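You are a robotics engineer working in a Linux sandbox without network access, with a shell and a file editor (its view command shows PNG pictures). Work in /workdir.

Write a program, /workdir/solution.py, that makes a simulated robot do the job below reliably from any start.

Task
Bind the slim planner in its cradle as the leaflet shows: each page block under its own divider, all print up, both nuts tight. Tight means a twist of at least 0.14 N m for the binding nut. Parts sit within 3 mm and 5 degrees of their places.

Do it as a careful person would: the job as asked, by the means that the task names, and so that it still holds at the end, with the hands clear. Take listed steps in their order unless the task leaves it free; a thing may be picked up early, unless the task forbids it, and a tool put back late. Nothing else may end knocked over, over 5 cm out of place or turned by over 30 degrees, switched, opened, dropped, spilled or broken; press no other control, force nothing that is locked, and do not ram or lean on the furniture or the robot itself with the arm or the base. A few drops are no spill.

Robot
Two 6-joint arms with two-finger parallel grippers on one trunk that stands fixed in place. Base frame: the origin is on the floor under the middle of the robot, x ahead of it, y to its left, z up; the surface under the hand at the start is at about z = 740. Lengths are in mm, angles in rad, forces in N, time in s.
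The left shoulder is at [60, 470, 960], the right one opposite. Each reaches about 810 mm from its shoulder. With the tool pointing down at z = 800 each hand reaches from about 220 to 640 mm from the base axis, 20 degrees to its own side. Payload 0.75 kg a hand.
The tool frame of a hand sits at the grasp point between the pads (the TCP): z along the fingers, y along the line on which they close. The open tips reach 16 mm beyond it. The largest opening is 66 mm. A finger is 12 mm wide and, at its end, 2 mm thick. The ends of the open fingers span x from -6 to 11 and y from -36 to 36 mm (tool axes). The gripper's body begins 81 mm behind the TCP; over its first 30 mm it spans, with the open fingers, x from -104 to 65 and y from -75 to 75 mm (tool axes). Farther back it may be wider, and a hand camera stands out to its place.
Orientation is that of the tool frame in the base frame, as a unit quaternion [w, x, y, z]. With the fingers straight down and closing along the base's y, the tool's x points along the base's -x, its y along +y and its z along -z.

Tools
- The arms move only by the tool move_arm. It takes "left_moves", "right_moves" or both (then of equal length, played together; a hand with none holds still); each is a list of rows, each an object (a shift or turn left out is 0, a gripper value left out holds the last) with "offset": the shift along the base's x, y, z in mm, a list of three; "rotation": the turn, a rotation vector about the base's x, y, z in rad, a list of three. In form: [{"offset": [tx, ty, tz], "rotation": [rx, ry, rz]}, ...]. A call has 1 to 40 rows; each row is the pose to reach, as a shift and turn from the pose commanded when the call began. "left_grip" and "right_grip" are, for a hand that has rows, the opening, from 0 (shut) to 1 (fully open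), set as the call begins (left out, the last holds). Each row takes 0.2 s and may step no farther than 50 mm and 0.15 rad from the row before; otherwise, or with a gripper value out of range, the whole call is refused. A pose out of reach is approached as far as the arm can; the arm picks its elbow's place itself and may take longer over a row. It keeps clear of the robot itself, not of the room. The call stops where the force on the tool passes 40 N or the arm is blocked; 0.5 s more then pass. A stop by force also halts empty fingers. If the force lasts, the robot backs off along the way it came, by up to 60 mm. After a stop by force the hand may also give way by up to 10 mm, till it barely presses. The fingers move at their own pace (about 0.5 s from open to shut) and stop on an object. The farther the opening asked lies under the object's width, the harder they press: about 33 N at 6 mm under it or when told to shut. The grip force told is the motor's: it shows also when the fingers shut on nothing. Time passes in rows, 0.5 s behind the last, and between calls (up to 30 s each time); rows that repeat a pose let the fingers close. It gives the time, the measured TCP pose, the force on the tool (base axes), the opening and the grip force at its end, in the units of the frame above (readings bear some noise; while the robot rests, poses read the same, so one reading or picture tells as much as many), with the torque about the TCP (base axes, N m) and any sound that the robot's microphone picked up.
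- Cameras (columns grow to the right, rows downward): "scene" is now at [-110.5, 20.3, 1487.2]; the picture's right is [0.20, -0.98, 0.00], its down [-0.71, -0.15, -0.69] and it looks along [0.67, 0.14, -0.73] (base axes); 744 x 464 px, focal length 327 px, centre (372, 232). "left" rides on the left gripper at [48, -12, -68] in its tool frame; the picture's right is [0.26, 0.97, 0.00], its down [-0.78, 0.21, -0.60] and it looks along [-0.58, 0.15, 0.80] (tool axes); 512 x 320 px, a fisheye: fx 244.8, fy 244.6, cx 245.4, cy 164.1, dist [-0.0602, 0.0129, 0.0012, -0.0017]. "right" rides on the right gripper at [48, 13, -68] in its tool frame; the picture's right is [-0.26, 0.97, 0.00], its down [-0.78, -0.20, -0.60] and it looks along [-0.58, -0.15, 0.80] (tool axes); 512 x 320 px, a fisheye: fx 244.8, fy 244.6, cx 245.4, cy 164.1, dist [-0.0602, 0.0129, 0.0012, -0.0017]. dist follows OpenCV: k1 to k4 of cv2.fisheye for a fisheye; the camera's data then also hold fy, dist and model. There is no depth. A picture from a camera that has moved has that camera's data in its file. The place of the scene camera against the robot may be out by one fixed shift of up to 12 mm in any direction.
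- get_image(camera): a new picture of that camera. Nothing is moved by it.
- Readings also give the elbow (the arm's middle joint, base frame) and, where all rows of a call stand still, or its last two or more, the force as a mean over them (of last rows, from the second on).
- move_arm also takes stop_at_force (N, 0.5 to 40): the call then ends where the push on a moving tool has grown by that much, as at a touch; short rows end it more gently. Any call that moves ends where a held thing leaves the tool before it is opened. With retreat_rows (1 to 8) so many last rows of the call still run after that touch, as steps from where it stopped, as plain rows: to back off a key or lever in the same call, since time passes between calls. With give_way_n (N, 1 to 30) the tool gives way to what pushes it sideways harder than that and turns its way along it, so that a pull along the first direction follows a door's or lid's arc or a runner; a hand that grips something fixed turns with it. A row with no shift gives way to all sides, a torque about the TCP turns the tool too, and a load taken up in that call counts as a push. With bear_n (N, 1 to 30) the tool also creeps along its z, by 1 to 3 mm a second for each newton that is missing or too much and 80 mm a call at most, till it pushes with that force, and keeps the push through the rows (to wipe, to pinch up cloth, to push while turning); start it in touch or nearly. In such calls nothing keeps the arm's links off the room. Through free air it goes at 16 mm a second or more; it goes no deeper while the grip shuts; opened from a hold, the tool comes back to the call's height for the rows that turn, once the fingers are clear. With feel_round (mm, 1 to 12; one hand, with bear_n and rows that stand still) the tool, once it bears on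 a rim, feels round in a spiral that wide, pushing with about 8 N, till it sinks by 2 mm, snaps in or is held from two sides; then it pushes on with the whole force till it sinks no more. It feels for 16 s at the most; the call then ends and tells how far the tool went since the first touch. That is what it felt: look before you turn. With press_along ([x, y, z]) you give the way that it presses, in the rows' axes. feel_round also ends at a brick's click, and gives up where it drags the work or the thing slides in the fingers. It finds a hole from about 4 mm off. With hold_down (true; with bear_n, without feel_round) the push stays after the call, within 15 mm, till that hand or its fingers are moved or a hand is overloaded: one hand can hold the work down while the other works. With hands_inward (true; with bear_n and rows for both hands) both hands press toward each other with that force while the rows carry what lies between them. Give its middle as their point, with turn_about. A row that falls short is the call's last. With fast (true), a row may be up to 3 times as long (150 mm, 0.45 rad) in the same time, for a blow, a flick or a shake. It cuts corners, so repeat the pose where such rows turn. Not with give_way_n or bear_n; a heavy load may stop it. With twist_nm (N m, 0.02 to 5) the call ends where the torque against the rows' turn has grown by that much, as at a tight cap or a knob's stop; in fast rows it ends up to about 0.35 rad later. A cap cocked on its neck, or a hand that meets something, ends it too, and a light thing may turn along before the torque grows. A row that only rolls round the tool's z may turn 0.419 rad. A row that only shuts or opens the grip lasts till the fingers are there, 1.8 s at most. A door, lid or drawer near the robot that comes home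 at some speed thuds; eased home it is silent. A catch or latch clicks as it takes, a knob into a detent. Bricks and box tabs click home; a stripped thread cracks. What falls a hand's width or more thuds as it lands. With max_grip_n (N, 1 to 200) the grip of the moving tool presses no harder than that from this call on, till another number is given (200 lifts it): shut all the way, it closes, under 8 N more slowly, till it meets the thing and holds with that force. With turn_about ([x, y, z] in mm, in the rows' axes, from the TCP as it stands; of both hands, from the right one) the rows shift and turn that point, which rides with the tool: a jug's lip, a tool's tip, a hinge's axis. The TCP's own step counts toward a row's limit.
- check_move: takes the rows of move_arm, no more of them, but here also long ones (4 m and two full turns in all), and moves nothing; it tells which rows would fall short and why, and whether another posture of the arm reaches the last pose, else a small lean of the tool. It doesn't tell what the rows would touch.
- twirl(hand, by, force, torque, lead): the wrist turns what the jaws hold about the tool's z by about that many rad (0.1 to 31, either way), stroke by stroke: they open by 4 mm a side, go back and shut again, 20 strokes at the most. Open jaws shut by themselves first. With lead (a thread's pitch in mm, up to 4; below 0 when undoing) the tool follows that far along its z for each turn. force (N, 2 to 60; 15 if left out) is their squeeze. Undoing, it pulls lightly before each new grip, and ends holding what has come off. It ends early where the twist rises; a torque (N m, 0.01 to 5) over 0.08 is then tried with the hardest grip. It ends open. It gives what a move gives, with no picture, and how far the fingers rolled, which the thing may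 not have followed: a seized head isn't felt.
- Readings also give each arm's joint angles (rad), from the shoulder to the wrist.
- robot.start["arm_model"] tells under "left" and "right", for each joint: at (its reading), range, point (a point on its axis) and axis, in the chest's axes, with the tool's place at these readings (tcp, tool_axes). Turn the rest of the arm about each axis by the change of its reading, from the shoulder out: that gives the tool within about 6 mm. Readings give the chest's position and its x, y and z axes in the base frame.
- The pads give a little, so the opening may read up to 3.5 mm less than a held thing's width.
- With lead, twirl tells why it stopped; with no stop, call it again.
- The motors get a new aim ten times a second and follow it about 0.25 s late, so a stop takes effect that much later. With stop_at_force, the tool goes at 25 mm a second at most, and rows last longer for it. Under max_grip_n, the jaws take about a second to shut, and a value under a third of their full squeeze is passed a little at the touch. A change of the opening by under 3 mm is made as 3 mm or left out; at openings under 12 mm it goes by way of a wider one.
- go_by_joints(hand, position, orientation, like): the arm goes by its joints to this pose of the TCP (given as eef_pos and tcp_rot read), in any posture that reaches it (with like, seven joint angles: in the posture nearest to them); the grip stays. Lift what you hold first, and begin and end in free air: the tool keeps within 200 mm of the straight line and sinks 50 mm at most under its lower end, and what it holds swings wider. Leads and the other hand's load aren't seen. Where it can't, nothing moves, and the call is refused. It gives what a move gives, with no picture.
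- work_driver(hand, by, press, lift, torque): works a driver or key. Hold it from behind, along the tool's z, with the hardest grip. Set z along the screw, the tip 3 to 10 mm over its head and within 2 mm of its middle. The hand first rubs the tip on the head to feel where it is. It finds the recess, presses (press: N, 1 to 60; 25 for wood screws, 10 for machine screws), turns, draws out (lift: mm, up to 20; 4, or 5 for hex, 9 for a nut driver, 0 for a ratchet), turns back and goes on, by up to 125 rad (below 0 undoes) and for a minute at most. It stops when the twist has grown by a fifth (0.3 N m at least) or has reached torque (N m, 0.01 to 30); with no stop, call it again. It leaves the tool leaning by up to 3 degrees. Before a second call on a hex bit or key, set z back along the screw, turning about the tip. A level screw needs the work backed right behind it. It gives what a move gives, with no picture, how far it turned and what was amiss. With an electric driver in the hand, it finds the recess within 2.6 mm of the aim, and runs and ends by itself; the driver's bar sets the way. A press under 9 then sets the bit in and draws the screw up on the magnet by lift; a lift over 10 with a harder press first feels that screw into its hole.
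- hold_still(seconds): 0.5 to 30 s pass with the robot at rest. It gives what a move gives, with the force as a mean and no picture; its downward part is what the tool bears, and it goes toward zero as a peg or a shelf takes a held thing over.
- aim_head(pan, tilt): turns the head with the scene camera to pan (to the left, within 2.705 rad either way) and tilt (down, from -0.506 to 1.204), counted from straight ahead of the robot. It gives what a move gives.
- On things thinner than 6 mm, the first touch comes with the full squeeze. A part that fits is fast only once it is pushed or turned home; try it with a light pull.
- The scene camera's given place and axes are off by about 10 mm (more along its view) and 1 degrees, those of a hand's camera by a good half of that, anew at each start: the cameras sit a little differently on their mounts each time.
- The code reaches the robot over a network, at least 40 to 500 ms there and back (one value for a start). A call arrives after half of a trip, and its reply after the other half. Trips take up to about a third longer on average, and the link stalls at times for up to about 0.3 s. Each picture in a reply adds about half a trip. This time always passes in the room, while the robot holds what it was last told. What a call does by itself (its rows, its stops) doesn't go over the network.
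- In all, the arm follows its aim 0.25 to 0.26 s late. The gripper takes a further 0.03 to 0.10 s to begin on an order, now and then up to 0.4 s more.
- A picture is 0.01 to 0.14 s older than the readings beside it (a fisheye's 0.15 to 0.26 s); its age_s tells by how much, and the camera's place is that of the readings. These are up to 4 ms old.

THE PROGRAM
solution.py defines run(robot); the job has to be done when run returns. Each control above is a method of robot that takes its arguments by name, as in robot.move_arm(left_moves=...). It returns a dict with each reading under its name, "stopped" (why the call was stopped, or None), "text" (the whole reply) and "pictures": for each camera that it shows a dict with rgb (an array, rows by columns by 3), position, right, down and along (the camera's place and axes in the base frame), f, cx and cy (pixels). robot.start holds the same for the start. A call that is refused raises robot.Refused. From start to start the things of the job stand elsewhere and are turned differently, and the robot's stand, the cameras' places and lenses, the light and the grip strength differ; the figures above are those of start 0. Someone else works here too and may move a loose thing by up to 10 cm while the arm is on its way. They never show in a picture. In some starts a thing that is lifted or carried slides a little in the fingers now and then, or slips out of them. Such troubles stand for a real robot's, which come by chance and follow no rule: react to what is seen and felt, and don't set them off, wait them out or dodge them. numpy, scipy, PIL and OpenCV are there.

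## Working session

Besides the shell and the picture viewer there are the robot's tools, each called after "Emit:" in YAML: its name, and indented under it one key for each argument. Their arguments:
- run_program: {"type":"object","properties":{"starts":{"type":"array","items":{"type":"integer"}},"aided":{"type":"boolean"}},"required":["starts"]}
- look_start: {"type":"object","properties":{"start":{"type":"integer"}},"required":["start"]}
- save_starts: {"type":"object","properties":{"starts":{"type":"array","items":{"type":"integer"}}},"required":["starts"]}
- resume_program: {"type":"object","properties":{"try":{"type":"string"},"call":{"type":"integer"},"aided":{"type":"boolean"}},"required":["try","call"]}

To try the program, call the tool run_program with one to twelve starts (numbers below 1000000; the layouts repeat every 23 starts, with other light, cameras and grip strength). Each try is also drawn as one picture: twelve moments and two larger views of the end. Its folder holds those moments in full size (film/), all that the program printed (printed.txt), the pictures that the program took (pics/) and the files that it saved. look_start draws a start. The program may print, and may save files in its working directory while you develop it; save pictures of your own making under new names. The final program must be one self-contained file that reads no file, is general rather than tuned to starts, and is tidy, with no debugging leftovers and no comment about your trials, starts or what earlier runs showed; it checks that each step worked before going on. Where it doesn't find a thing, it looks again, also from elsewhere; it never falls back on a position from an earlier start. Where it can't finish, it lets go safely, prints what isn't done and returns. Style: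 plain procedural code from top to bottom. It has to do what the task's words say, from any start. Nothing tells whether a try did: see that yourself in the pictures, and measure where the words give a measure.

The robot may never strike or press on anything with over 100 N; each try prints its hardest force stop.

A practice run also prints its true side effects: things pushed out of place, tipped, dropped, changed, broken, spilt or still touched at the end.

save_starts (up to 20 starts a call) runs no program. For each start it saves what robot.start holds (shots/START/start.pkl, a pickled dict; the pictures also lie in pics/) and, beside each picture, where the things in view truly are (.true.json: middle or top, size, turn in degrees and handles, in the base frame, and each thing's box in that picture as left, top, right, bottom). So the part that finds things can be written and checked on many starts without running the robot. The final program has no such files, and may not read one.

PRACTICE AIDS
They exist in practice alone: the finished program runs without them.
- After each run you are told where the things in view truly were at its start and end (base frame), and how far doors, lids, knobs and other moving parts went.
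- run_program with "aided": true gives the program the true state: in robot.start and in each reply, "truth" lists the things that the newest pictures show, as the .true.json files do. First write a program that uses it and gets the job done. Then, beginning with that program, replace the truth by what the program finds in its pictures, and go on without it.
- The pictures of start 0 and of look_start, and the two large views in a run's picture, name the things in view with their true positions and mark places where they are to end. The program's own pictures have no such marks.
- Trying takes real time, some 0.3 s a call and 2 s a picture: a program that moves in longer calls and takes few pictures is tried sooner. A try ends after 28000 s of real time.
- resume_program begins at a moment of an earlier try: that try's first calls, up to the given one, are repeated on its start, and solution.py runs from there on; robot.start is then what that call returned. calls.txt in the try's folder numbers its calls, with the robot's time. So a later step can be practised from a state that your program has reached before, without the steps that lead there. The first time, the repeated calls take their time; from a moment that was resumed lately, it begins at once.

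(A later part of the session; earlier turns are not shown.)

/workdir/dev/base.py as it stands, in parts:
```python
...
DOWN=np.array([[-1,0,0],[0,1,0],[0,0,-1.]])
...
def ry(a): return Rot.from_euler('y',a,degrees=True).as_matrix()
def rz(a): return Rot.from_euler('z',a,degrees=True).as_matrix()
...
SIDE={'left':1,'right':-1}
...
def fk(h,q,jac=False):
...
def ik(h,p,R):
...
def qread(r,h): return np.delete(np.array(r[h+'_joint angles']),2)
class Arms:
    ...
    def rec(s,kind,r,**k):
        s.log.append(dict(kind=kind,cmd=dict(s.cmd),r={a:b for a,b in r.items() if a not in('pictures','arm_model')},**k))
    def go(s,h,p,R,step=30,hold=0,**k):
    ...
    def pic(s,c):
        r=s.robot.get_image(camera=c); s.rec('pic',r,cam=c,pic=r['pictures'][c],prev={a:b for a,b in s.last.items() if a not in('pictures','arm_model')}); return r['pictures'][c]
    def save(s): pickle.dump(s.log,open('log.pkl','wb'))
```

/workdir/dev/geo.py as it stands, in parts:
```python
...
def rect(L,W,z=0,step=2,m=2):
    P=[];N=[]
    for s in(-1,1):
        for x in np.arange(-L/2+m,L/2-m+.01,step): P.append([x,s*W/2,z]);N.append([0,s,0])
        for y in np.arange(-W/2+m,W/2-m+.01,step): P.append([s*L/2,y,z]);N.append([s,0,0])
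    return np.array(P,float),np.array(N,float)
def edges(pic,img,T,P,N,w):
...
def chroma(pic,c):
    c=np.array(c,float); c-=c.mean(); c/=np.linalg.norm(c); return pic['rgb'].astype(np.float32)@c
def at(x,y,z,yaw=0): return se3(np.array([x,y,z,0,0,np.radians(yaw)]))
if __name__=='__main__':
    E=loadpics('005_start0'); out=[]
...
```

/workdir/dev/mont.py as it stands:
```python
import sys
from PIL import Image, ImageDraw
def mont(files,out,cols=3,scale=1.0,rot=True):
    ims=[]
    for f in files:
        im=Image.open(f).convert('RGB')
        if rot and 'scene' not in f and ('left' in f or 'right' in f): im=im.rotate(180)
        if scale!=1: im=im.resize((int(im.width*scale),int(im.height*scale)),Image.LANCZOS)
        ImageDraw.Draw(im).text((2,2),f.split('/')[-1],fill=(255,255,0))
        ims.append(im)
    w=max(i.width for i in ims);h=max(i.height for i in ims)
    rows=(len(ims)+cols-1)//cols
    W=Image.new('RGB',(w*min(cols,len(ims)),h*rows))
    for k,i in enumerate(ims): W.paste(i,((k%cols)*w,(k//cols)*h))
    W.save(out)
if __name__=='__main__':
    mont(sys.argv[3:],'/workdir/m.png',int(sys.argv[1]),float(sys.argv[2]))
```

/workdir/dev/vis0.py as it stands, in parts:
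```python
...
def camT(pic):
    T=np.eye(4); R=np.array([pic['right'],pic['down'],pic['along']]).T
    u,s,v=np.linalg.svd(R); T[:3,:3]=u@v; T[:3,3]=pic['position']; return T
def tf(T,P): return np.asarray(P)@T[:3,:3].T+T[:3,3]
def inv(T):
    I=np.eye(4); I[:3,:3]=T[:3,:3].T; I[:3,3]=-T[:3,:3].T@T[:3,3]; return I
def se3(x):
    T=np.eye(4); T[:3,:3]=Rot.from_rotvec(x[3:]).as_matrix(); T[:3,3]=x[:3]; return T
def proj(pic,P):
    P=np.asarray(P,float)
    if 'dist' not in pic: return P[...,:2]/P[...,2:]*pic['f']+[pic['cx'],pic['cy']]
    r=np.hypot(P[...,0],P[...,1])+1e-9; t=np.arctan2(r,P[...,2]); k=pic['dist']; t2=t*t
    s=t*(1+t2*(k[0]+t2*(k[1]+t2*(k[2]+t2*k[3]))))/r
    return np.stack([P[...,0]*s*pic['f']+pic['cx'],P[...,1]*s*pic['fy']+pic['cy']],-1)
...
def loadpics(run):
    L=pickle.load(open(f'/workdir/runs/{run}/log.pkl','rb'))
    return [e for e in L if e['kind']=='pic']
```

```bash
cd /workdir; cat >> dev/base.py <<'EOF'
def gbj(A,h,p,R):
    q=np.roll(Rot.from_matrix(R).as_quat(),1)
    r=A.robot.go_by_joints(hand=h,position=list(map(float,p)),orientation=list(map(float,q)),like=list(np.insert(ik(h,p,R),2,0)))
    A.cmd[h]=(np.array(p,float),R); A.last=r; A.rec('gbj',r,h=h)
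    print([l for l in r['text'].split('\n') if l.split(':')[0] not in r], r['time_s'], r[h+'_eef_pos'],p)
    return r
EOF
cat > dev/exp.py <<'EOF'
def run(robot):
    A=Arms(robot); rng=np.random.default_rng(0)
    A.go('right',[350,-330,1000],DOWN)
    h='left'
    for p,R in [([485,0,880.],ry(-32)@rz(-179)@DOWN),([480,299,850.],ry(-32)@rz(-179)@DOWN)]:
        gbj(A,h,p,R)
        q0=ik(h,p,R); q=q0.copy()
        amp=np.array([.02,.05,.04,.05,.06,.06])
        for i in range(130):
            big=rng.random(6)<0.35
            q=np.where(big,q0+rng.uniform(-1,1,6)*amp,np.clip(q+rng.uniform(-1,1,6)*amp*.2*(rng.random(6)<.6),q0-amp,q0+amp))
            A.go(h,*fk(h,q),step=48,hold=0 if i<80 else 2)
    A.save()
EOF
cat dev/base.py dev/exp.py > solution.py
```

```text
(no output)
```

Emit:
run_program:
  starts: [0,1]
  aided: true

```text
start 0: the program ran to its end; ended at 315 s after 263 calls; force stops 0; side effects: none; picture: runs/007_start0/film.png
truly, at the start (base frame, mm): page block middle [480.0, -207.0, 760.0], turned -90.0 degrees; tab divider middle [480.0, 299.0, 758.0], turned -90.0 degrees; page block middle [622.0, 270.0, 760.0], turned 0.0 degrees; tab divider middle [480.0, -121.0, 758.0], turned -90.0 degrees; page block middle [480.0, 213.0, 760.0], turned -90.0 degrees; tab divider middle [480.0, -301.0, 758.0], turned -90.0 degrees; page block middle [622.0, 80.0, 760.0], turned 0.0 degrees; tab divider middle [480.0, 119.0, 758.0], turned -90.0 degrees; planner front cover middle [625.0, -110.0, 758.0], turned 0.0 degrees; binding nut middle [674.0, -305.0, 754.0], turned 144.0 degrees; binding nut middle [579.0, -237.0, 754.0], turned -172.0 degrees; planner back cover middle [485.0, 0.0, 788.0], turned -90.0 degrees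; binding board middle [525.0, 0.0, 753.0], turned -90.0 degrees
truly, at the end (base frame, mm): page block middle [480.0, -207.0, 760.0], turned -90.0 degrees; tab divider middle [480.0, 299.0, 758.0], turned -90.0 degrees; page block middle [622.0, 270.0, 760.0], turned 0.0 degrees; tab divider middle [480.0, -121.0, 758.0], turned -90.0 degrees; page block middle [480.0, 213.0, 760.0], turned -90.0 degrees; tab divider middle [480.0, -301.0, 758.0], turned -90.0 degrees; page block middle [622.0, 80.0, 760.0], turned 0.0 degrees; tab divider middle [480.0, 119.0, 758.0], turned -90.0 degrees; planner front cover middle [625.0, -110.0, 758.0], turned 0.0 degrees; binding nut middle [674.0, -305.0, 754.0], turned 144.0 degrees; binding nut middle [579.0, -237.0, 754.0], turned -172.0 degrees; planner back cover middle [485.0, 0.0, 788.0], turned -90.0 degrees; binding board middle [525.0, 0.0, 753.0], turned -90.0 degrees; planner leaflet middle [803.0, 11.0, 873.0], turned -89.0 degrees
[] 5.6 [482.8, 4.3, 871.1] [485, 0, 880.0]
[] 160.9 [475.8, 300.6, 832.1] [480, 299, 850.0]

start 1: the program ran to its end; ended at 263 s after 263 calls; force stops 0; side effects: none; picture: runs/007_start1/film.png
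truly, at the start (base frame, mm): page block middle [480.0, -207.0, 760.0], turned -90.0 degrees; tab divider middle [480.0, 299.0, 758.0], turned -90.0 degrees; page block middle [622.0, 270.0, 760.0], turned 0.0 degrees; tab divider middle [480.0, -121.0, 758.0], turned -90.0 degrees; page block middle [480.0, 213.0, 760.0], turned -90.0 degrees; tab divider middle [480.0, -301.0, 758.0], turned -90.0 degrees; page block middle [622.0, 80.0, 760.0], turned 0.0 degrees; tab divider middle [480.0, 119.0, 758.0], turned -90.0 degrees; planner front cover middle [625.0, -110.0, 758.0], turned 0.0 degrees; binding nut middle [690.0, -309.0, 745.0], turned 85.0 degrees; binding nut middle [519.0, -358.0, 754.0], turned 116.0 degrees; planner back cover middle [485.0, 0.0, 788.0], turned -90.0 degrees; binding board middle [525.0, 0.0, 753.0], turned -90.0 degrees
truly, at the end (base frame, mm): page block middle [480.0, -207.0, 760.0], turned -90.0 degrees; tab divider middle [480.0, 299.0, 758.0], turned -90.0 degrees; page block middle [622.0, 270.0, 760.0], turned 0.0 degrees; tab divider middle [480.0, -121.0, 758.0], turned -90.0 degrees; page block middle [480.0, 213.0, 760.0], turned -90.0 degrees; tab divider middle [480.0, -301.0, 758.0], turned -90.0 degrees; page block middle [622.0, 80.0, 760.0], turned 0.0 degrees; tab divider middle [480.0, 119.0, 758.0], turned -90.0 degrees; planner front cover middle [625.0, -110.0, 758.0], turned 0.0 degrees; binding nut middle [690.0, -309.0, 745.0], turned 85.0 degrees; binding nut middle [519.0, -358.0, 754.0], turned 116.0 degrees; planner back cover middle [485.0, 0.0, 788.0], turned -90.0 degrees; binding board middle [525.0, 0.0, 753.0], turned -90.0 degrees; planner leaflet middle [798.0, -2.0, 873.0], turned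 -91.0 degrees
[] 4.8 [480.0, 2.5, 870.6] [485, 0, 880.0]
[] 135.3 [476.4, 300.0, 833.4] [480, 299, 850.0]
```

```bash
cd /workdir; cat > dev/plot.py <<'EOF'
import numpy as np, cv2
from PIL import Image
def scatter(series,w=310,h=230,title='',lines=False):
    im=np.full((h,w,3),255,np.uint8)
    X=np.concatenate([np.asarray(s[0],float) for s in series]);Y=np.concatenate([np.asarray(s[1],float) for s in series])
    x0,x1,y0,y1=X.min(),X.max()+1e-9,Y.min(),Y.max()+1e-9
    f=lambda x,y:(int(35+(x-x0)/(x1-x0)*(w-45)),int(h-20-(y-y0)/(y1-y0)*(h-40)))
    if x0<0<x1: cv2.line(im,f(0,y0),f(0,y1),(200,200,200))
    if y0<0<y1: cv2.line(im,f(x0,0),f(x1,0),(200,200,200))
    for s,c in zip(series,[(220,0,0),(0,0,220),(0,150,0),(200,120,0),(150,0,150),(0,0,0)]*3):
        pts=[f(x,y) for x,y in zip(s[0],s[1])]
        for p in pts: cv2.circle(im,p,1,c,-1)
        if lines: cv2.polylines(im,[np.array(pts)],False,c)
    for t,p in[(f'{y1:.3g}',(0,24)),(f'{y0:.3g}',(0,h-20)),(f'{x0:.3g}',(30,h-5)),(f'{x1:.3g}',(w-40,h-5)),(title,(60,12))]: cv2.putText(im,t,p,0,.38,(0,0,0))
    return im
def grid(ims,cols,out='/workdir/m.png'):
    ims=list(ims)
    while len(ims)%cols: ims.append(ims[0]*0)
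    Image.fromarray(np.vstack([np.hstack(ims[i:i+cols]) for i in range(0,len(ims),cols)])).save(out)
EOF
cat > dev/an2.py <<'EOF'
import sys; sys.path.insert(0,'/workdir/dev')
from base import *; from plot import *
np.set_printoptions(precision=1,suppress=True,linewidth=200)
h='left'; ims=[]
for run in ['007_start0','007_start1']:
    L=pickle.load(open(f'/workdir/runs/{run}/log.pkl','rb'))[1:]
    for seg in (L[:131],L[131:]):
        qc=np.array([ik(h,*e['cmd'][h]) for e in seg])*1000; q=np.array([qread(e['r'],h) for e in seg])*1000
        dq=np.diff(q,axis=0); e=(qc-q)[1:]
        for j in range(6): ims.append(scatter([(dq[:80,j],e[:80,j]),(dq[80:,j],e[80:,j])],title=f'{run} j{j} cmd-q vs dq'))
grid(ims,6)
EOF
python3 dev/an2.py
```

```text
(no output)
```

View /workdir/m.png

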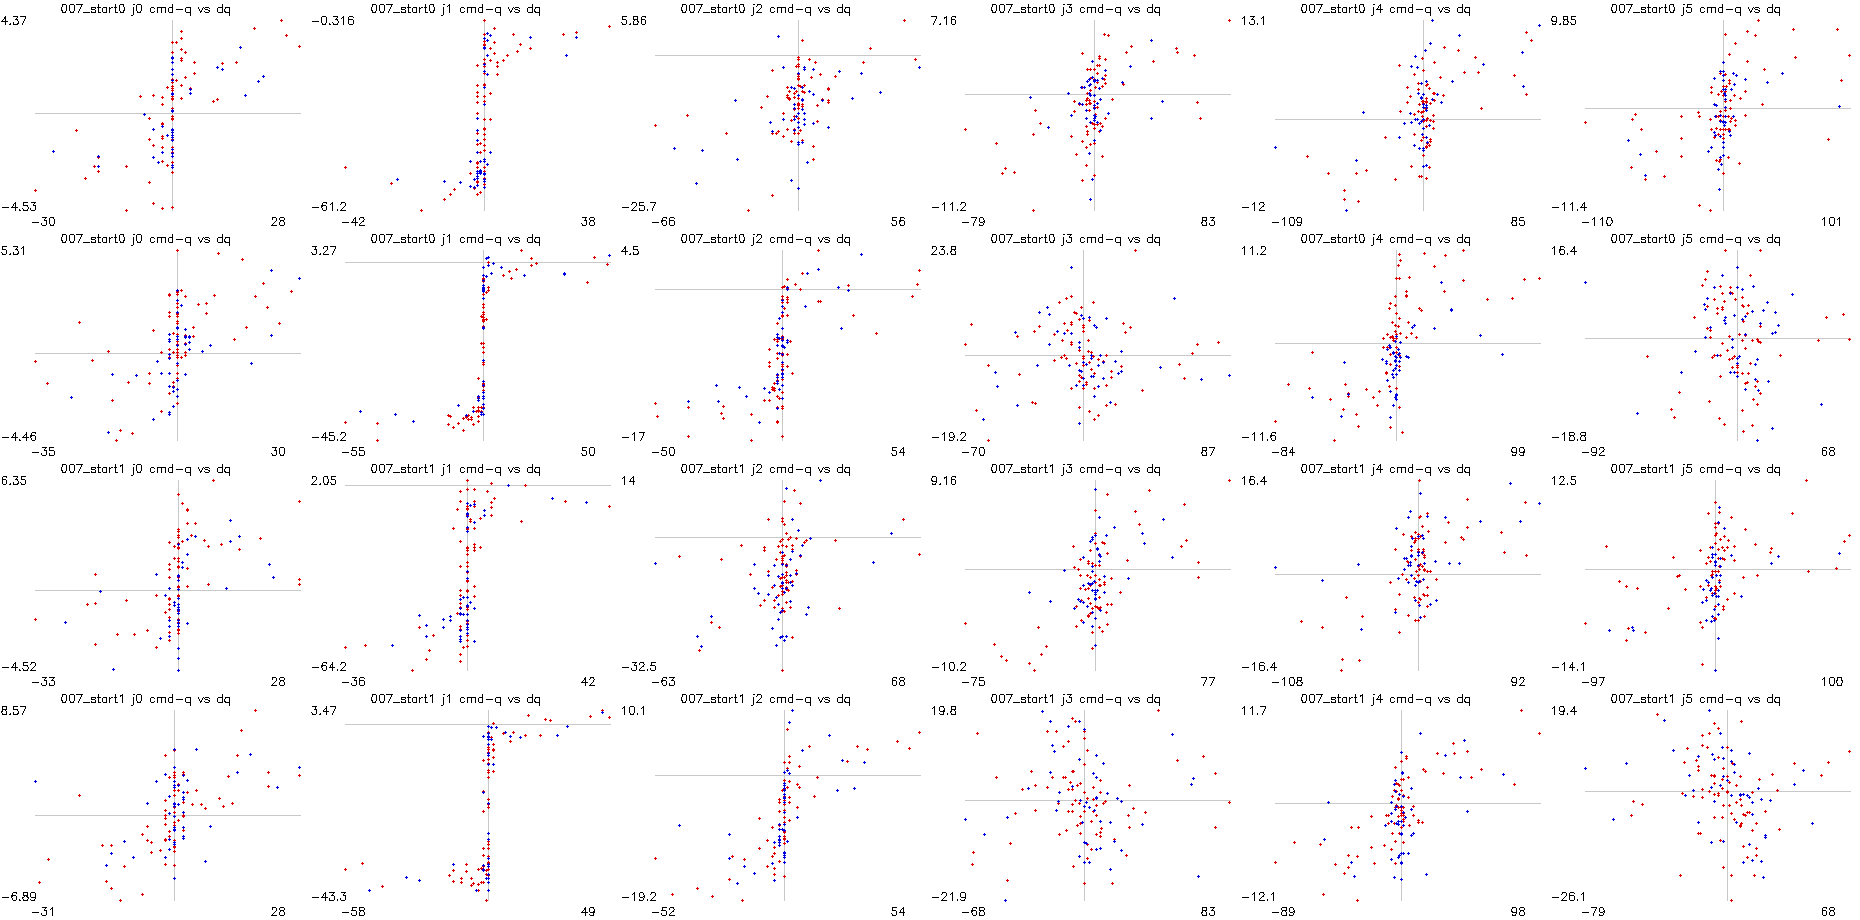

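Emit:
save_starts:
  starts: [23,24,25,26,27,28,29,30,31,32,33,34,35,36,37,38,39,40,41,42]

```text
shots/23: start.pkl, pics/000_scene.true.json, pics/000_right.true.json, pics/000_left.true.json
shots/24: start.pkl, pics/000_scene.true.json, pics/000_right.true.json, pics/000_left.true.json
shots/25: start.pkl, pics/000_scene.true.json, pics/000_right.true.json, pics/000_left.true.json
shots/26: start.pkl, pics/000_scene.true.json, pics/000_right.true.json, pics/000_left.true.json
shots/27: start.pkl, pics/000_scene.true.json, pics/000_right.true.json, pics/000_left.true.json
shots/28: start.pkl, pics/000_scene.true.json, pics/000_right.true.json, pics/000_left.true.json
shots/29: start.pkl, pics/000_scene.true.json, pics/000_right.true.json, pics/000_left.true.json
shots/30: start.pkl, pics/000_scene.true.json, pics/000_right.true.json, pics/000_left.true.json
shots/31: start.pkl, pics/000_scene.true.json, pics/000_right.true.json, pics/000_left.true.json
shots/32: start.pkl, pics/000_scene.true.json, pics/000_right.true.json, pics/000_left.true.json
shots/33: start.pkl, pics/000_scene.true.json, pics/000_right.true.json, pics/000_left.true.json
shots/34: start.pkl, pics/000_scene.true.json, pics/000_right.true.json, pics/000_left.true.json
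shots/35: start.pkl, pics/000_scene.true.json, pics/000_right.true.json, pics/000_left.true.json
shots/36: start.pkl, pics/000_scene.true.json, pics/000_right.true.json, pics/000_left.true.json
shots/37: start.pkl, pics/000_scene.true.json, pics/000_right.true.json, pics/000_left.true.json
shots/38: start.pkl, pics/000_scene.true.json, pics/000_right.true.json, pics/000_left.true.json
shots/39: start.pkl, pics/000_scene.true.json, pics/000_right.true.json, pics/000_left.true.json
shots/40: start.pkl, pics/000_scene.true.json, pics/000_right.true.json, pics/000_left.true.json
shots/41: start.pkl, pics/000_scene.true.json, pics/000_right.true.json, pics/000_left.true.json
shots/42: start.pkl, pics/000_scene.true.json, pics/000_right.true.json, pics/000_left.true.json
```

```bash
cd /workdir; python3 dev/mont.py 5 0.75 $(for s in $(seq 0 19) 23 24 25 26 27; do echo shots/$s/pics/000_left.png; done)
```

```text
(no output)
```

View /workdir/m.png

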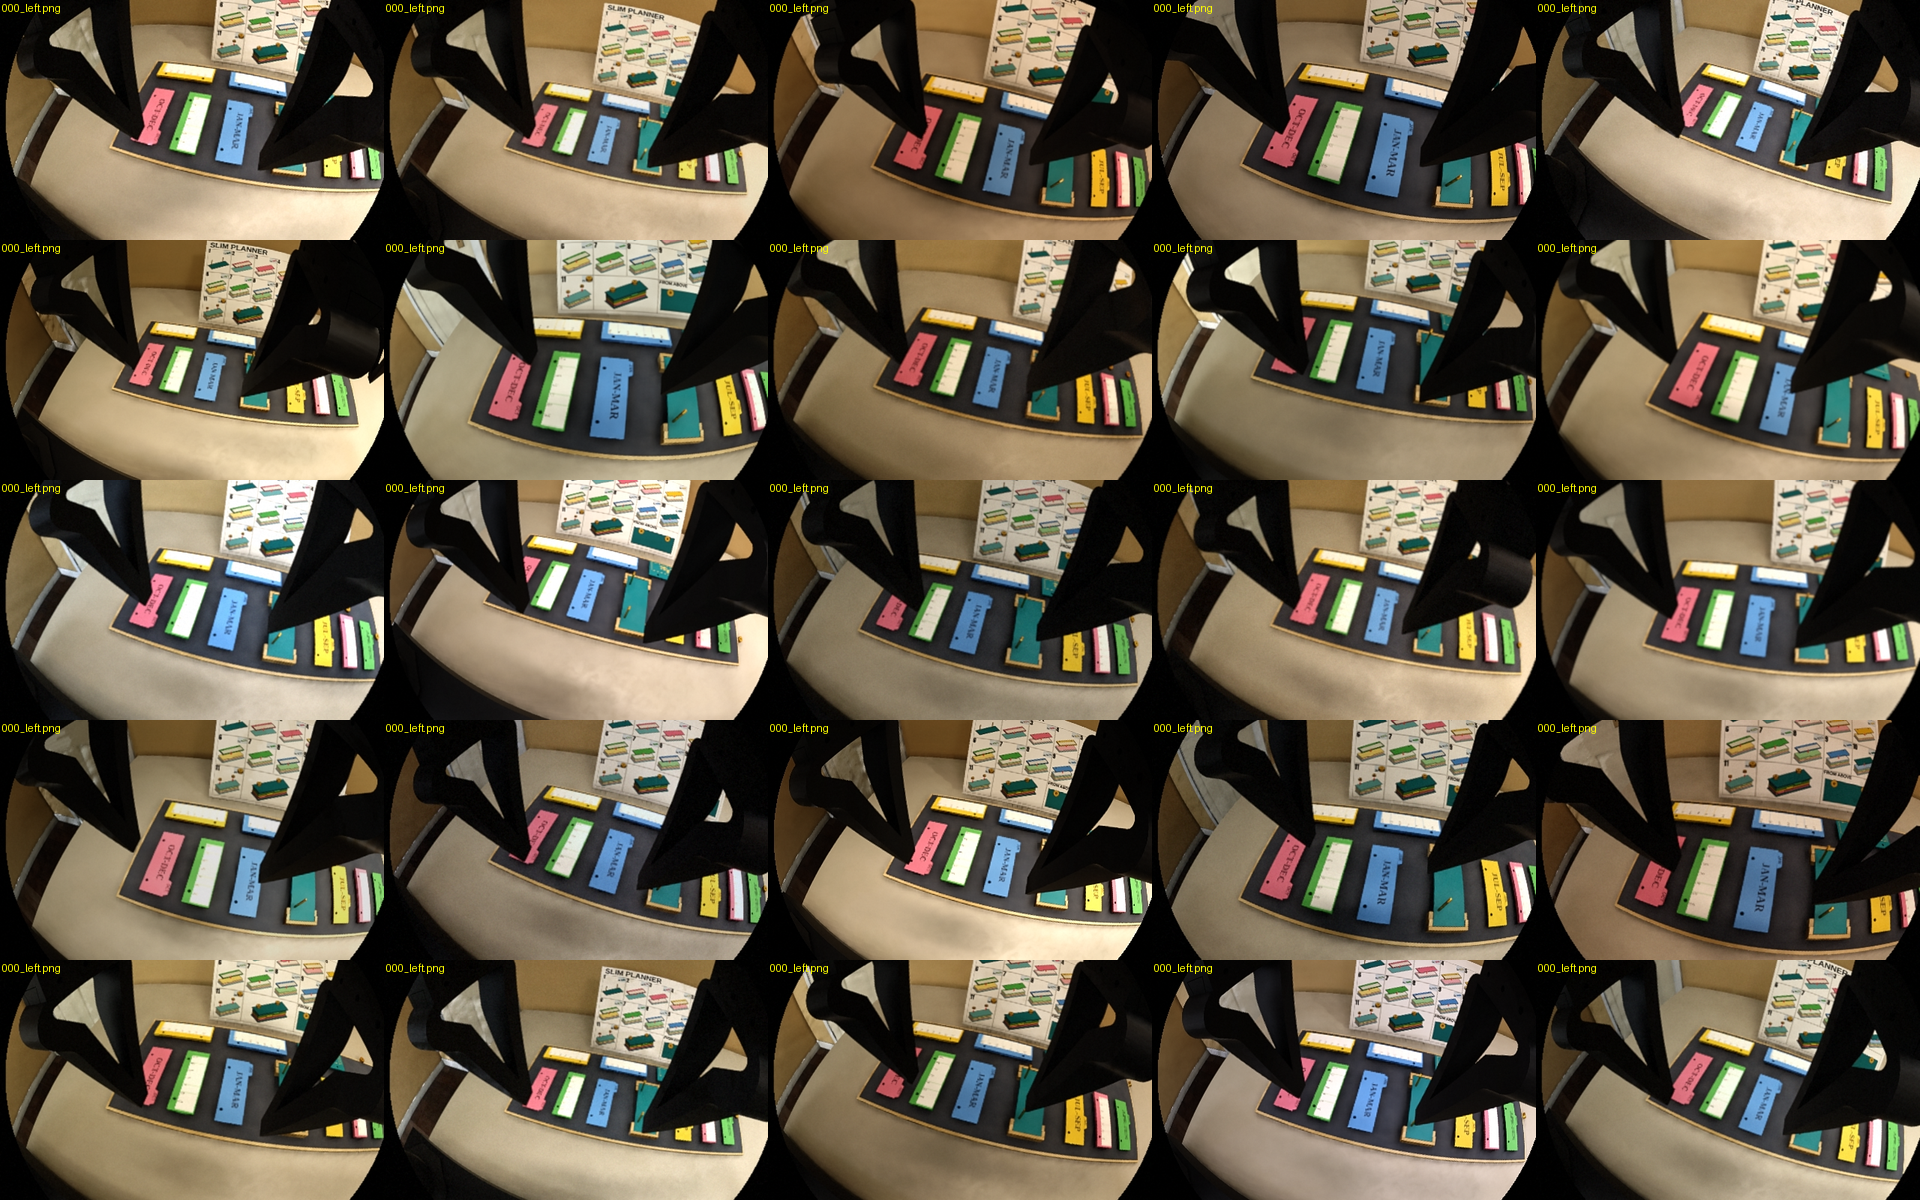

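```bash
cd /workdir; cat > dev/exp.py <<'EOF'
def run(robot):
    import io,contextlib
    A=Arms(robot); rng=np.random.default_rng(0)
    with contextlib.redirect_stdout(io.StringIO()):
        for h in SIDE:
            s=SIDE[h]
            gbj(A,h,[300,330*s,860],DOWN)
            gbj(A,h,[290,330*s,830],ry(25)@DOWN)
            for g in [1,.75,.3,0,1]:
                A.go(h,*A.cmd[h],hold=4,**{h+'_grip':g}); A.pic(h)
            A.go(h,[330,380*s,950],DOWN)
        robot.aim_head(pan=0,tilt=0.85); A.pic('scene')
        for h in SIDE:
            s=SIDE[h]
            gbj(A,h,[450,250*s,920],ry(-25)@rz(-179*s)@DOWN)
            n=0
            while n<26:
                far=n>=16
                p=np.array([rng.uniform(570,630),s*rng.uniform(90,270),rng.uniform(830,880)] if far else [rng.uniform(460,520),s*rng.uniform(-10,280),rng.uniform(850,910)])
                R=rz(s*(-rng.uniform(40,90) if far else rng.uniform(-25,10)))@ry(-rng.uniform(20,40))@rz(-179*s)@DOWN
                q=ik(h,p,R)
                if q is None or q[2]<.5 or abs(q[5])>2.9 or abs(q[3])>2 or q[4]<.15: continue
                n+=1
                A.go(h,p,R,hold=2); A.pic(h)
            A.go(h,[450,300*s,950],ry(-25)@rz(-179*s)@DOWN)
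    A.save()
EOF
cat dev/base.py dev/exp.py > solution.py
```

```text
(no output)
```

Emit:
run_program:
  starts: [0,1,2,3,6]
  aided: true

```text
start 0: the program ran to its end; ended at 182 s after 136 calls; force stops 0; side effects: none; picture: runs/009_start0/film.png
truly, at the start (base frame, mm): page block middle [480.0, -207.0, 760.0], turned -90.0 degrees; tab divider middle [480.0, 299.0, 758.0], turned -90.0 degrees; page block middle [622.0, 270.0, 760.0], turned 0.0 degrees; tab divider middle [480.0, -121.0, 758.0], turned -90.0 degrees; page block middle [480.0, 213.0, 760.0], turned -90.0 degrees; tab divider middle [480.0, -301.0, 758.0], turned -90.0 degrees; page block middle [622.0, 80.0, 760.0], turned 0.0 degrees; tab divider middle [480.0, 119.0, 758.0], turned -90.0 degrees; planner front cover middle [625.0, -110.0, 758.0], turned 0.0 degrees; binding nut middle [674.0, -305.0, 754.0], turned 144.0 degrees; binding nut middle [579.0, -237.0, 754.0], turned -172.0 degrees; planner back cover middle [485.0, 0.0, 788.0], turned -90.0 degrees; binding board middle [525.0, 0.0, 753.0], turned -90.0 degrees
truly, at the end (base frame, mm): page block middle [480.0, -207.0, 760.0], turned -90.0 degrees; tab divider middle [480.0, 299.0, 758.0], turned -90.0 degrees; page block middle [622.0, 270.0, 760.0], turned 0.0 degrees; tab divider middle [480.0, -121.0, 758.0], turned -90.0 degrees; page block middle [480.0, 213.0, 760.0], turned -90.0 degrees; tab divider middle [480.0, -301.0, 758.0], turned -90.0 degrees; page block middle [622.0, 80.0, 760.0], turned 0.0 degrees; tab divider middle [480.0, 119.0, 758.0], turned -90.0 degrees; planner front cover middle [625.0, -110.0, 758.0], turned 0.0 degrees; binding nut middle [674.0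, -305.0, 754.0], turned 144.0 degrees; binding nut middle [579.0, -237.0, 754.0], turned -172.0 degrees; planner back cover middle [485.0, 0.0, 788.0], turned -90.0 degrees; binding board middle [525.0, 0.0, 753.0], turned -90.0 degrees

start 1: the program ran to its end; ended at 149 s after 136 calls; force stops 0; side effects: none; picture: runs/009_start1/film.png
truly, at the start (base frame, mm): page block middle [480.0, -207.0, 760.0], turned -90.0 degrees; tab divider middle [480.0, 299.0, 758.0], turned -90.0 degrees; page block middle [622.0, 270.0, 760.0], turned 0.0 degrees; tab divider middle [480.0, -121.0, 758.0], turned -90.0 degrees; page block middle [480.0, 213.0, 760.0], turned -90.0 degrees; tab divider middle [480.0, -301.0, 758.0], turned -90.0 degrees; page block middle [622.0, 80.0, 760.0], turned 0.0 degrees; tab divider middle [480.0, 119.0, 758.0], turned -90.0 degrees; planner front cover middle [625.0, -110.0, 758.0], turned 0.0 degrees; binding nut middle [690.0, -309.0, 745.0], turned 85.0 degrees; binding nut middle [519.0, -358.0, 754.0], turned 116.0 degrees; planner back cover middle [485.0, 0.0, 788.0], turned -90.0 degrees; binding board middle [525.0, 0.0, 753.0], turned -90.0 degrees
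truly, at the end (base frame, mm): page block middle [480.0, -207.0, 760.0], turned -90.0 degrees; tab divider middle [480.0, 299.0, 758.0], turned -90.0 degrees; page block middle [622.0, 270.0, 760.0], turned 0.0 degrees; tab divider middle [480.0, -121.0, 758.0], turned -90.0 degrees; page block middle [480.0, 213.0, 760.0], turned -90.0 degrees; tab divider middle [480.0, -301.0, 758.0], turned -90.0 degrees; page block middle [622.0, 80.0, 760.0], turned 0.0 degrees; tab divider middle [480.0, 119.0, 758.0], turned -90.0 degrees; planner front cover middle [625.0, -110.0, 758.0], turned 0.0 degrees; binding nut middle [690.0, -309.0, 745.0], turned 85.0 degrees; binding nut middle [519.0, -358.0, 754.0], turned 116.0 degrees; planner back cover middle [485.0, 0.0, 788.0], turned -90.0 degrees; binding board middle [525.0, 0.0, 753.0], turned -90.0 degrees

start 2: the program ran to its end; ended at 152 s after 136 calls; force stops 0; side effects: none; picture: runs/009_start2/film.png
truly, at the start (base frame, mm): page block middle [480.0, -207.0, 760.0], turned -90.0 degrees; tab divider middle [480.0, 299.0, 758.0], turned -90.0 degrees; page block middle [622.0, 270.0, 760.0], turned 0.0 degrees; tab divider middle [480.0, -121.0, 758.0], turned -90.0 degrees; page block middle [480.0, 213.0, 760.0], turned -90.0 degrees; tab divider middle [480.0, -301.0, 758.0], turned -90.0 degrees; page block middle [622.0, 80.0, 760.0], turned 0.0 degrees; tab divider middle [480.0, 119.0, 758.0], turned -90.0 degrees; planner front cover middle [625.0, -110.0, 758.0], turned 0.0 degrees; binding nut middle [648.0, -253.0, 754.0], turned 8.0 degrees; planner back cover middle [485.0, 0.0, 788.0], turned -90.0 degrees; binding board middle [525.0, 0.0, 753.0],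 turned -90.0 degrees
truly, at the end (base frame, mm): page block middle [480.0, -207.0, 760.0], turned -90.0 degrees; tab divider middle [480.0, 299.0, 758.0], turned -90.0 degrees; page block middle [622.0, 270.0, 760.0], turned 0.0 degrees; tab divider middle [480.0, -121.0, 758.0], turned -90.0 degrees; page block middle [480.0, 213.0, 760.0], turned -90.0 degrees; tab divider middle [480.0, -301.0, 758.0], turned -90.0 degrees; page block middle [622.0, 80.0, 760.0], turned 0.0 degrees; tab divider middle [480.0, 119.0, 758.0], turned -90.0 degrees; planner front cover middle [625.0, -110.0, 758.0], turned 0.0 degrees; binding nut middle [648.0, -253.0, 754.0], turned 8.0 degrees; binding nut middle [646.0, -388.0, 750.0], turned -145.0 degrees; planner back cover middle [485.0, 0.0, 788.0], turned -90.0 degrees; binding board middle [525.0, 0.0, 753.0], turned -90.0 degrees

start 3: the program ran to its end; ended at 154 s after 136 calls; force stops 0; side effects: none; picture: runs/009_start3/film.png
truly, at the start (base frame, mm): page block middle [480.0, -207.0, 760.0], turned -90.0 degrees; tab divider middle [480.0, 299.0, 758.0], turned -90.0 degrees; page block middle [622.0, 270.0, 760.0], turned 0.0 degrees; tab divider middle [480.0, -121.0, 758.0], turned -90.0 degrees; page block middle [480.0, 213.0, 760.0], turned -90.0 degrees; tab divider middle [480.0, -301.0, 758.0], turned -90.0 degrees; page block middle [622.0, 80.0, 760.0], turned 0.0 degrees; tab divider middle [480.0, 119.0, 758.0], turned -90.0 degrees; planner front cover middle [625.0, -110.0, 758.0], turned 0.0 degrees; binding nut middle [628.0, -333.0, 754.0], turned 126.0 degrees; planner back cover middle [485.0, 0.0, 788.0], turned -90.0 degrees; binding board middle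 [525.0, 0.0, 753.0], turned -90.0 degrees
truly, at the end (base frame, mm): page block middle [480.0, -207.0, 760.0], turned -90.0 degrees; tab divider middle [480.0, 299.0, 758.0], turned -90.0 degrees; page block middle [622.0, 270.0, 760.0], turned 0.0 degrees; tab divider middle [480.0, -121.0, 758.0], turned -90.0 degrees; page block middle [480.0, 213.0, 760.0], turned -90.0 degrees; tab divider middle [480.0, -301.0, 758.0], turned -90.0 degrees; page block middle [622.0, 80.0, 760.0], turned 0.0 degrees; tab divider middle [480.0, 119.0, 758.0], turned -90.0 degrees; planner front cover middle [625.0, -110.0, 758.0], turned 0.0 degrees; binding nut middle [628.0, -333.0, 754.0], turned 126.0 degrees; binding nut middle [525.0, -389.0, 749.0], turned 142.0 degrees; planner back cover middle [485.0, 0.0, 788.0], turned -90.0 degrees; binding board middle [525.0, 0.0, 753.0], turned -90.0 degrees

start 6: the program ran to its end; ended at 149 s after 136 calls; force stops 0; side effects: none; picture: runs/009_start6/film.png
truly, at the start (base frame, mm): page block middle [480.0, -207.0, 760.0], turned -90.0 degrees; tab divider middle [480.0, 299.0, 758.0], turned -90.0 degrees; page block middle [622.0, 270.0, 760.0], turned 0.0 degrees; tab divider middle [480.0, -121.0, 758.0], turned -90.0 degrees; page block middle [480.0, 213.0, 760.0], turned -90.0 degrees; tab divider middle [480.0, -301.0, 758.0], turned -90.0 degrees; page block middle [622.0, 80.0, 760.0], turned 0.0 degrees; tab divider middle [480.0, 119.0, 758.0], turned -90.0 degrees; planner front cover middle [625.0, -110.0, 758.0], turned 0.0 degrees; binding nut middle [653.0, -390.0, 749.0], turned 95.0 degrees; binding nut middle [494.0, -394.0, 749.0], turned 5.0 degrees; planner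 back cover middle [485.0, 0.0, 788.0], turned -90.0 degrees; binding board middle [525.0, 0.0, 753.0], turned -90.0 degrees; planner leaflet middle [802.0, 68.0, 873.0], turned -86.0 degrees
truly, at the end (base frame, mm): page block middle [480.0, -207.0, 760.0], turned -90.0 degrees; tab divider middle [480.0, 299.0, 758.0], turned -90.0 degrees; page block middle [622.0, 270.0, 760.0], turned 0.0 degrees; tab divider middle [480.0, -121.0, 758.0], turned -90.0 degrees; page block middle [480.0, 213.0, 760.0], turned -90.0 degrees; tab divider middle [480.0, -301.0, 758.0], turned -90.0 degrees; page block middle [622.0, 80.0, 760.0], turned 0.0 degrees; tab divider middle [480.0, 119.0, 758.0], turned -90.0 degrees; planner front cover middle [625.0, -110.0, 758.0], turned 0.0 degrees; binding nut middle [653.0, -390.0, 749.0], turned 95.0 degrees; binding nut middle [494.0, -394.0, 749.0], turned 5.0 degrees; planner back cover middle [485.0, 0.0, 788.0], turned -90.0 degrees; binding board middle [525.0, 0.0, 753.0], turned -90.0 degrees
```

```bash
cd /workdir; python3 - <<'EOF'
import sys; sys.path.insert(0,'/workdir/dev')
from vis0 import *
ims=[]
for s in [0,6]:
    E=loadpics(f'009_start{s}')
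    print([ (e['prev'][e['cam']+'_grip_width']) for e in E[:10]])
    for k in [0,2,3,5]:
        a=E[k]['pic']['rgb'][40:260,100:400].astype(float)
        a=(255*(a/255)**.5).astype(np.uint8)
        ims.append(cv2.resize(a,None,fx=1.6,fy=1.6,interpolation=cv2.INTER_CUBIC))
E=loadpics('009_start6')
row=[cv2.resize(E[k]['pic']['rgb'],(480,300)) for k in (10,54,56,60)]
Image.fromarray(np.vstack([np.hstack(ims[:4]),np.hstack(ims[4:]),np.hstack(row)])).save('m.png')
EOF
```

```text
[66.0, 50.0, 20.0, 0.0, 66.0, 66.0, 50.0, 20.0, 0.0, 66.0]
[66.0, 49.9, 19.9, 0.0, 65.5, 66.0, 49.9, 19.9, 0.0, 66.0]
```

View /workdir/m.png

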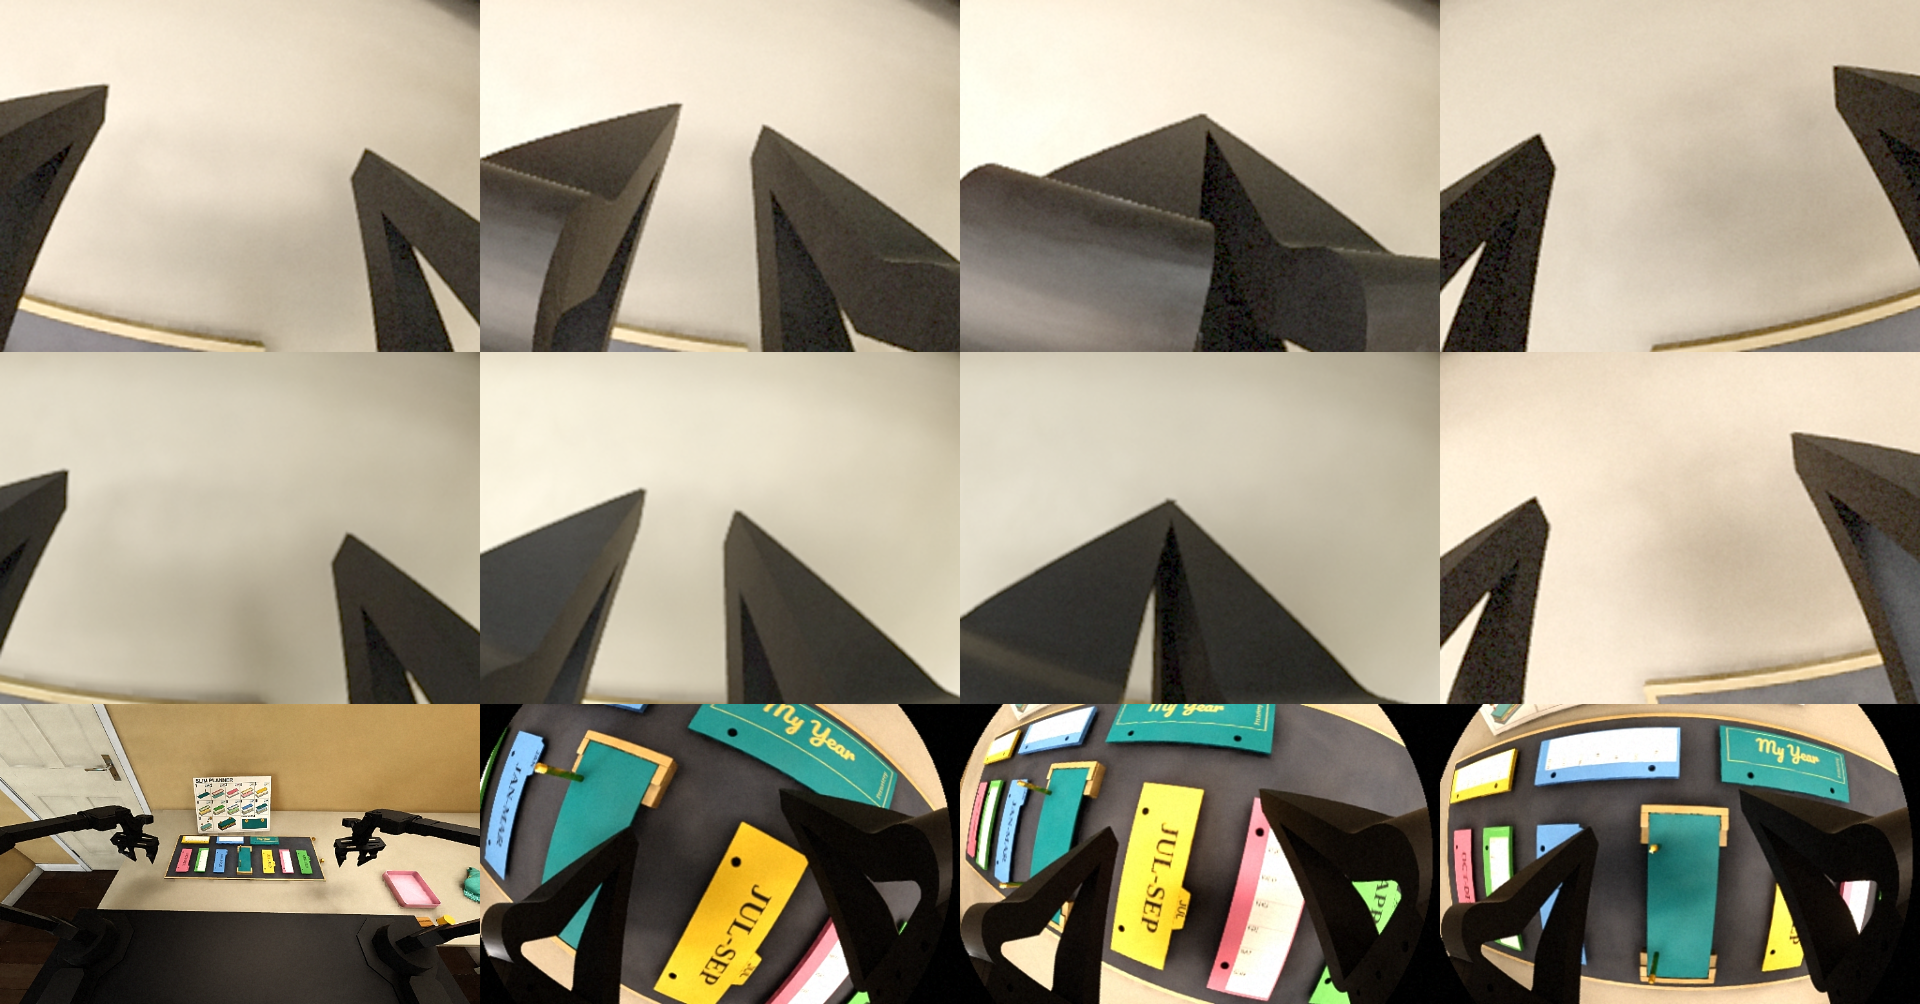

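```bash
cd /workdir; cat > dev/scenefit.py <<'EOF'
import sys; sys.path.insert(0,'/workdir/dev')
from geo import *
HUE=dict(pink=350,yellow=48,green=110,teal=172,blue=212)
RGB=dict(pink=(230,100,120),yellow=(250,210,40),green=(80,190,60),blue=(90,150,220),teal=(20,130,115))
LAY=[('pink','b',at(480,-207,764)),('pink','d',at(480,303,759)),('yellow','b',at(622,270,764,90)),('yellow','d',at(480,-117,759)),('green','b',at(480,213,764)),('green','d',at(480,-297,759)),
     ('blue','b',at(622,80,764,90)),('blue','d',at(480,123,759)),('teal','c',at(625,-110,760,90)),('teal','c',at(485,0,766))]
def classes(rgb):
    hsv=cv2.cvtColor(cv2.GaussianBlur(rgb,(0,0),1).astype(np.float32)/255,cv2.COLOR_RGB2HSV)
    return {c:((np.abs((hsv[...,0]-h+180)%360-180)<(9 if c=='yellow' else 22))&(hsv[...,1]>(.55 if c=='yellow' else .3))&(hsv[...,2]>.2)).astype(np.float32) for c,h in HUE.items()}
def sample(img,uv): return map_coordinates(img,[uv[...,1],uv[...,0]],order=1,cval=0)
def scenefit(pic,C,coarse=True):
    cl=classes(pic['rgb']); dark=cv2.dilate((cv2.GaussianBlur(pic['rgb'].max(2),(0,0),1.5)<22).astype(np.uint8),np.ones((5,5))).astype(np.float32)
    if coarse:
        pts={}
        for c,k,O in LAY:
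            L,W=(156,60) if k=='c' else (148,51)
            g=np.array([[x,y,0] for x in np.linspace(-L/2+4,L/2-4,10) for y in ([14,21] if k=='b' else [-W/2+4,0,W/2-4])])
            pts.setdefault(c,[]).append(tf(O,g))
        pts={c:np.vstack(v) for c,v in pts.items()}
        for step,rng in((8,4),(3,3)):
            best=(-1,)
            for dx in np.arange(-rng,rng+1)*step:
              for dy in np.arange(-rng,rng+1)*step:
                for da in(-2,0,2):
                    D=C.copy(); D[:3,:3]=Rot.from_rotvec([dy/400,dx/400,np.radians(da*step/8)]).as_matrix()@C[:3,:3]
                    I=inv(D); sc=sum(sample(cl[c],proj(pic,tf(I,p))).sum() for c,p in pts.items())
                    if sc>best[0]: best=(sc,D)
            C=best[1]
    imgs=[(chroma(pic,RGB[c]) if k!='b' else pic['rgb'].max(2).astype(np.float32)) for c,k,O in LAY]
    for w in(10,7,4,3,2,2):
        PP=[];EE=[];NN=[];ID=[]
        for i,((c,k,O),img) in enumerate(zip(LAY,imgs)):
            P,N=rect(*((156,60) if k=='c' else (148,51)))
            T=inv(C)@O; cam=inv(T)[:3,3]
            e,n,ok=edges(pic,img,T,P,N,w)
            a=proj(pic,tf(T,P)); b=proj(pic,tf(T,P-[0,0,7 if k=='b' else 2.5]))
            ok&=((b-a)*n).sum(1)<0.7
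            ok&=(np.linalg.norm(tf(T,P),axis=1)<280)&(sample(dark,proj(pic,tf(T,P-N*3)))<.1)
            PP.append(tf(O,P[ok]));EE.append(e[ok]);NN.append(n[ok]);ID+= [i]*ok.sum()
        PP,EE,NN=map(np.vstack,(PP,EE,NN))
        f=lambda x:((proj(pic,tf(inv(C@se3(x)),PP))-EE)*NN).sum(1)
        r=least_squares(f,np.zeros(6),loss='cauchy',f_scale=max(.3,w/6),x_scale=[1,1,1,.005,.005,.005]); C=C@se3(r.x)
    return C,r.fun,np.array(ID)
if __name__=='__main__':
    for s in sys.argv[1:]:
        E=loadpics(f'009_start{s}'); out=[]
        for e in E[11:]:
            C=camT(e['pic']); Ct,res,ID=scenefit(e['pic'],C)
            out.append(dict(h=e['cam'],C=C,Ct=Ct,n=len(res),inl=(np.abs(res)<.6).mean(),prev=e['prev'],cmd=e['cmd']))
        print(s,np.array([o['inl'] for o in out]).round(2))
        pickle.dump(out,open(f'/workdir/dev/cal{s}.pkl','wb'))
EOF
export OMP_NUM_THREADS=1; time (python3 dev/scenefit.py 0 1 2 & python3 dev/scenefit.py 3 6; wait)
```

```text
3 [0.84 0.91 0.97 0.98 1.   0.96 0.96 0.93 0.99 0.93 1.   1.   0.95 1.   0.97 0.97 0.88 0.94 0.94 0.99 1.   0.92 0.99 0.93 0.96 0.94 0.98 0.93 0.96 0.96 0.88 0.94 0.98 0.84 0.95 0.98 0.97 0.91 0.98
 0.96 1.   0.9  0.86 0.88 0.9  0.99 0.96 0.72 0.89 0.88 0.94 0.86]
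6 [0.97 0.94 0.96 0.99 0.99 0.99 0.95 1.   1.   0.99 0.99 0.99 0.98 1.   0.95 1.   0.96 0.93 0.93 1.   1.   0.93 1.   0.94 0.98 0.95 0.85 0.92 0.89 0.98 0.89 0.79 0.98 0.95 0.92 0.89 0.9  0.79 0.98
 0.87 0.99 0.94 0.83 0.83 0.93 0.92 0.94 0.91 0.89 0.88 0.93 0.86]
0 [0.98 0.92 0.97 0.92 0.98 0.99 0.94 1.   0.99 0.94 0.94 1.   0.98 0.94 0.97 0.96 0.91 0.93 0.93 0.99 0.98 0.95 0.99 0.94 0.96 0.95 0.97 0.9  0.97 0.98 0.9  0.97 0.99 0.86 0.91 0.98 0.97 0.84 0.98
 0.96 0.99 0.91 0.86 0.86 0.83 0.99 0.95 0.75 0.93 0.92 0.82 0.83]
1 [0.78 0.98 0.98 0.79 0.76 0.95 0.95 1.   0.73 0.97 0.94 0.69 0.74 0.97 0.94 0.99 0.96 0.94 0.92 1.   0.99 0.95 0.99 0.94 0.99 0.92 0.98 0.88 0.95 0.99 0.93 0.95 1.   0.99 0.95 0.98 0.96 0.89 0.99
 0.97 0.99 0.91 0.93 0.92 0.87 0.99 0.92 0.94 0.93 0.96 0.94 0.91]
2 [0.82 0.8  0.79 0.96 1.   0.97 0.81 0.99 0.72 0.69 0.71 0.8  0.84 0.79 0.94 0.96 0.81 0.77 0.86 0.74 0.97 0.83 0.75 0.92 0.98 0.8  0.96 0.89 0.95 0.98 0.89 0.93 1.   0.87 0.89 0.97 0.97 0.81 0.96
 0.95 0.99 0.94 0.8  0.84 0.78 0.96 0.83 0.74 0.79 0.87 0.89 0.74]
real	0m25.416s
user	0m40.596s
sys	0m0.958s
```

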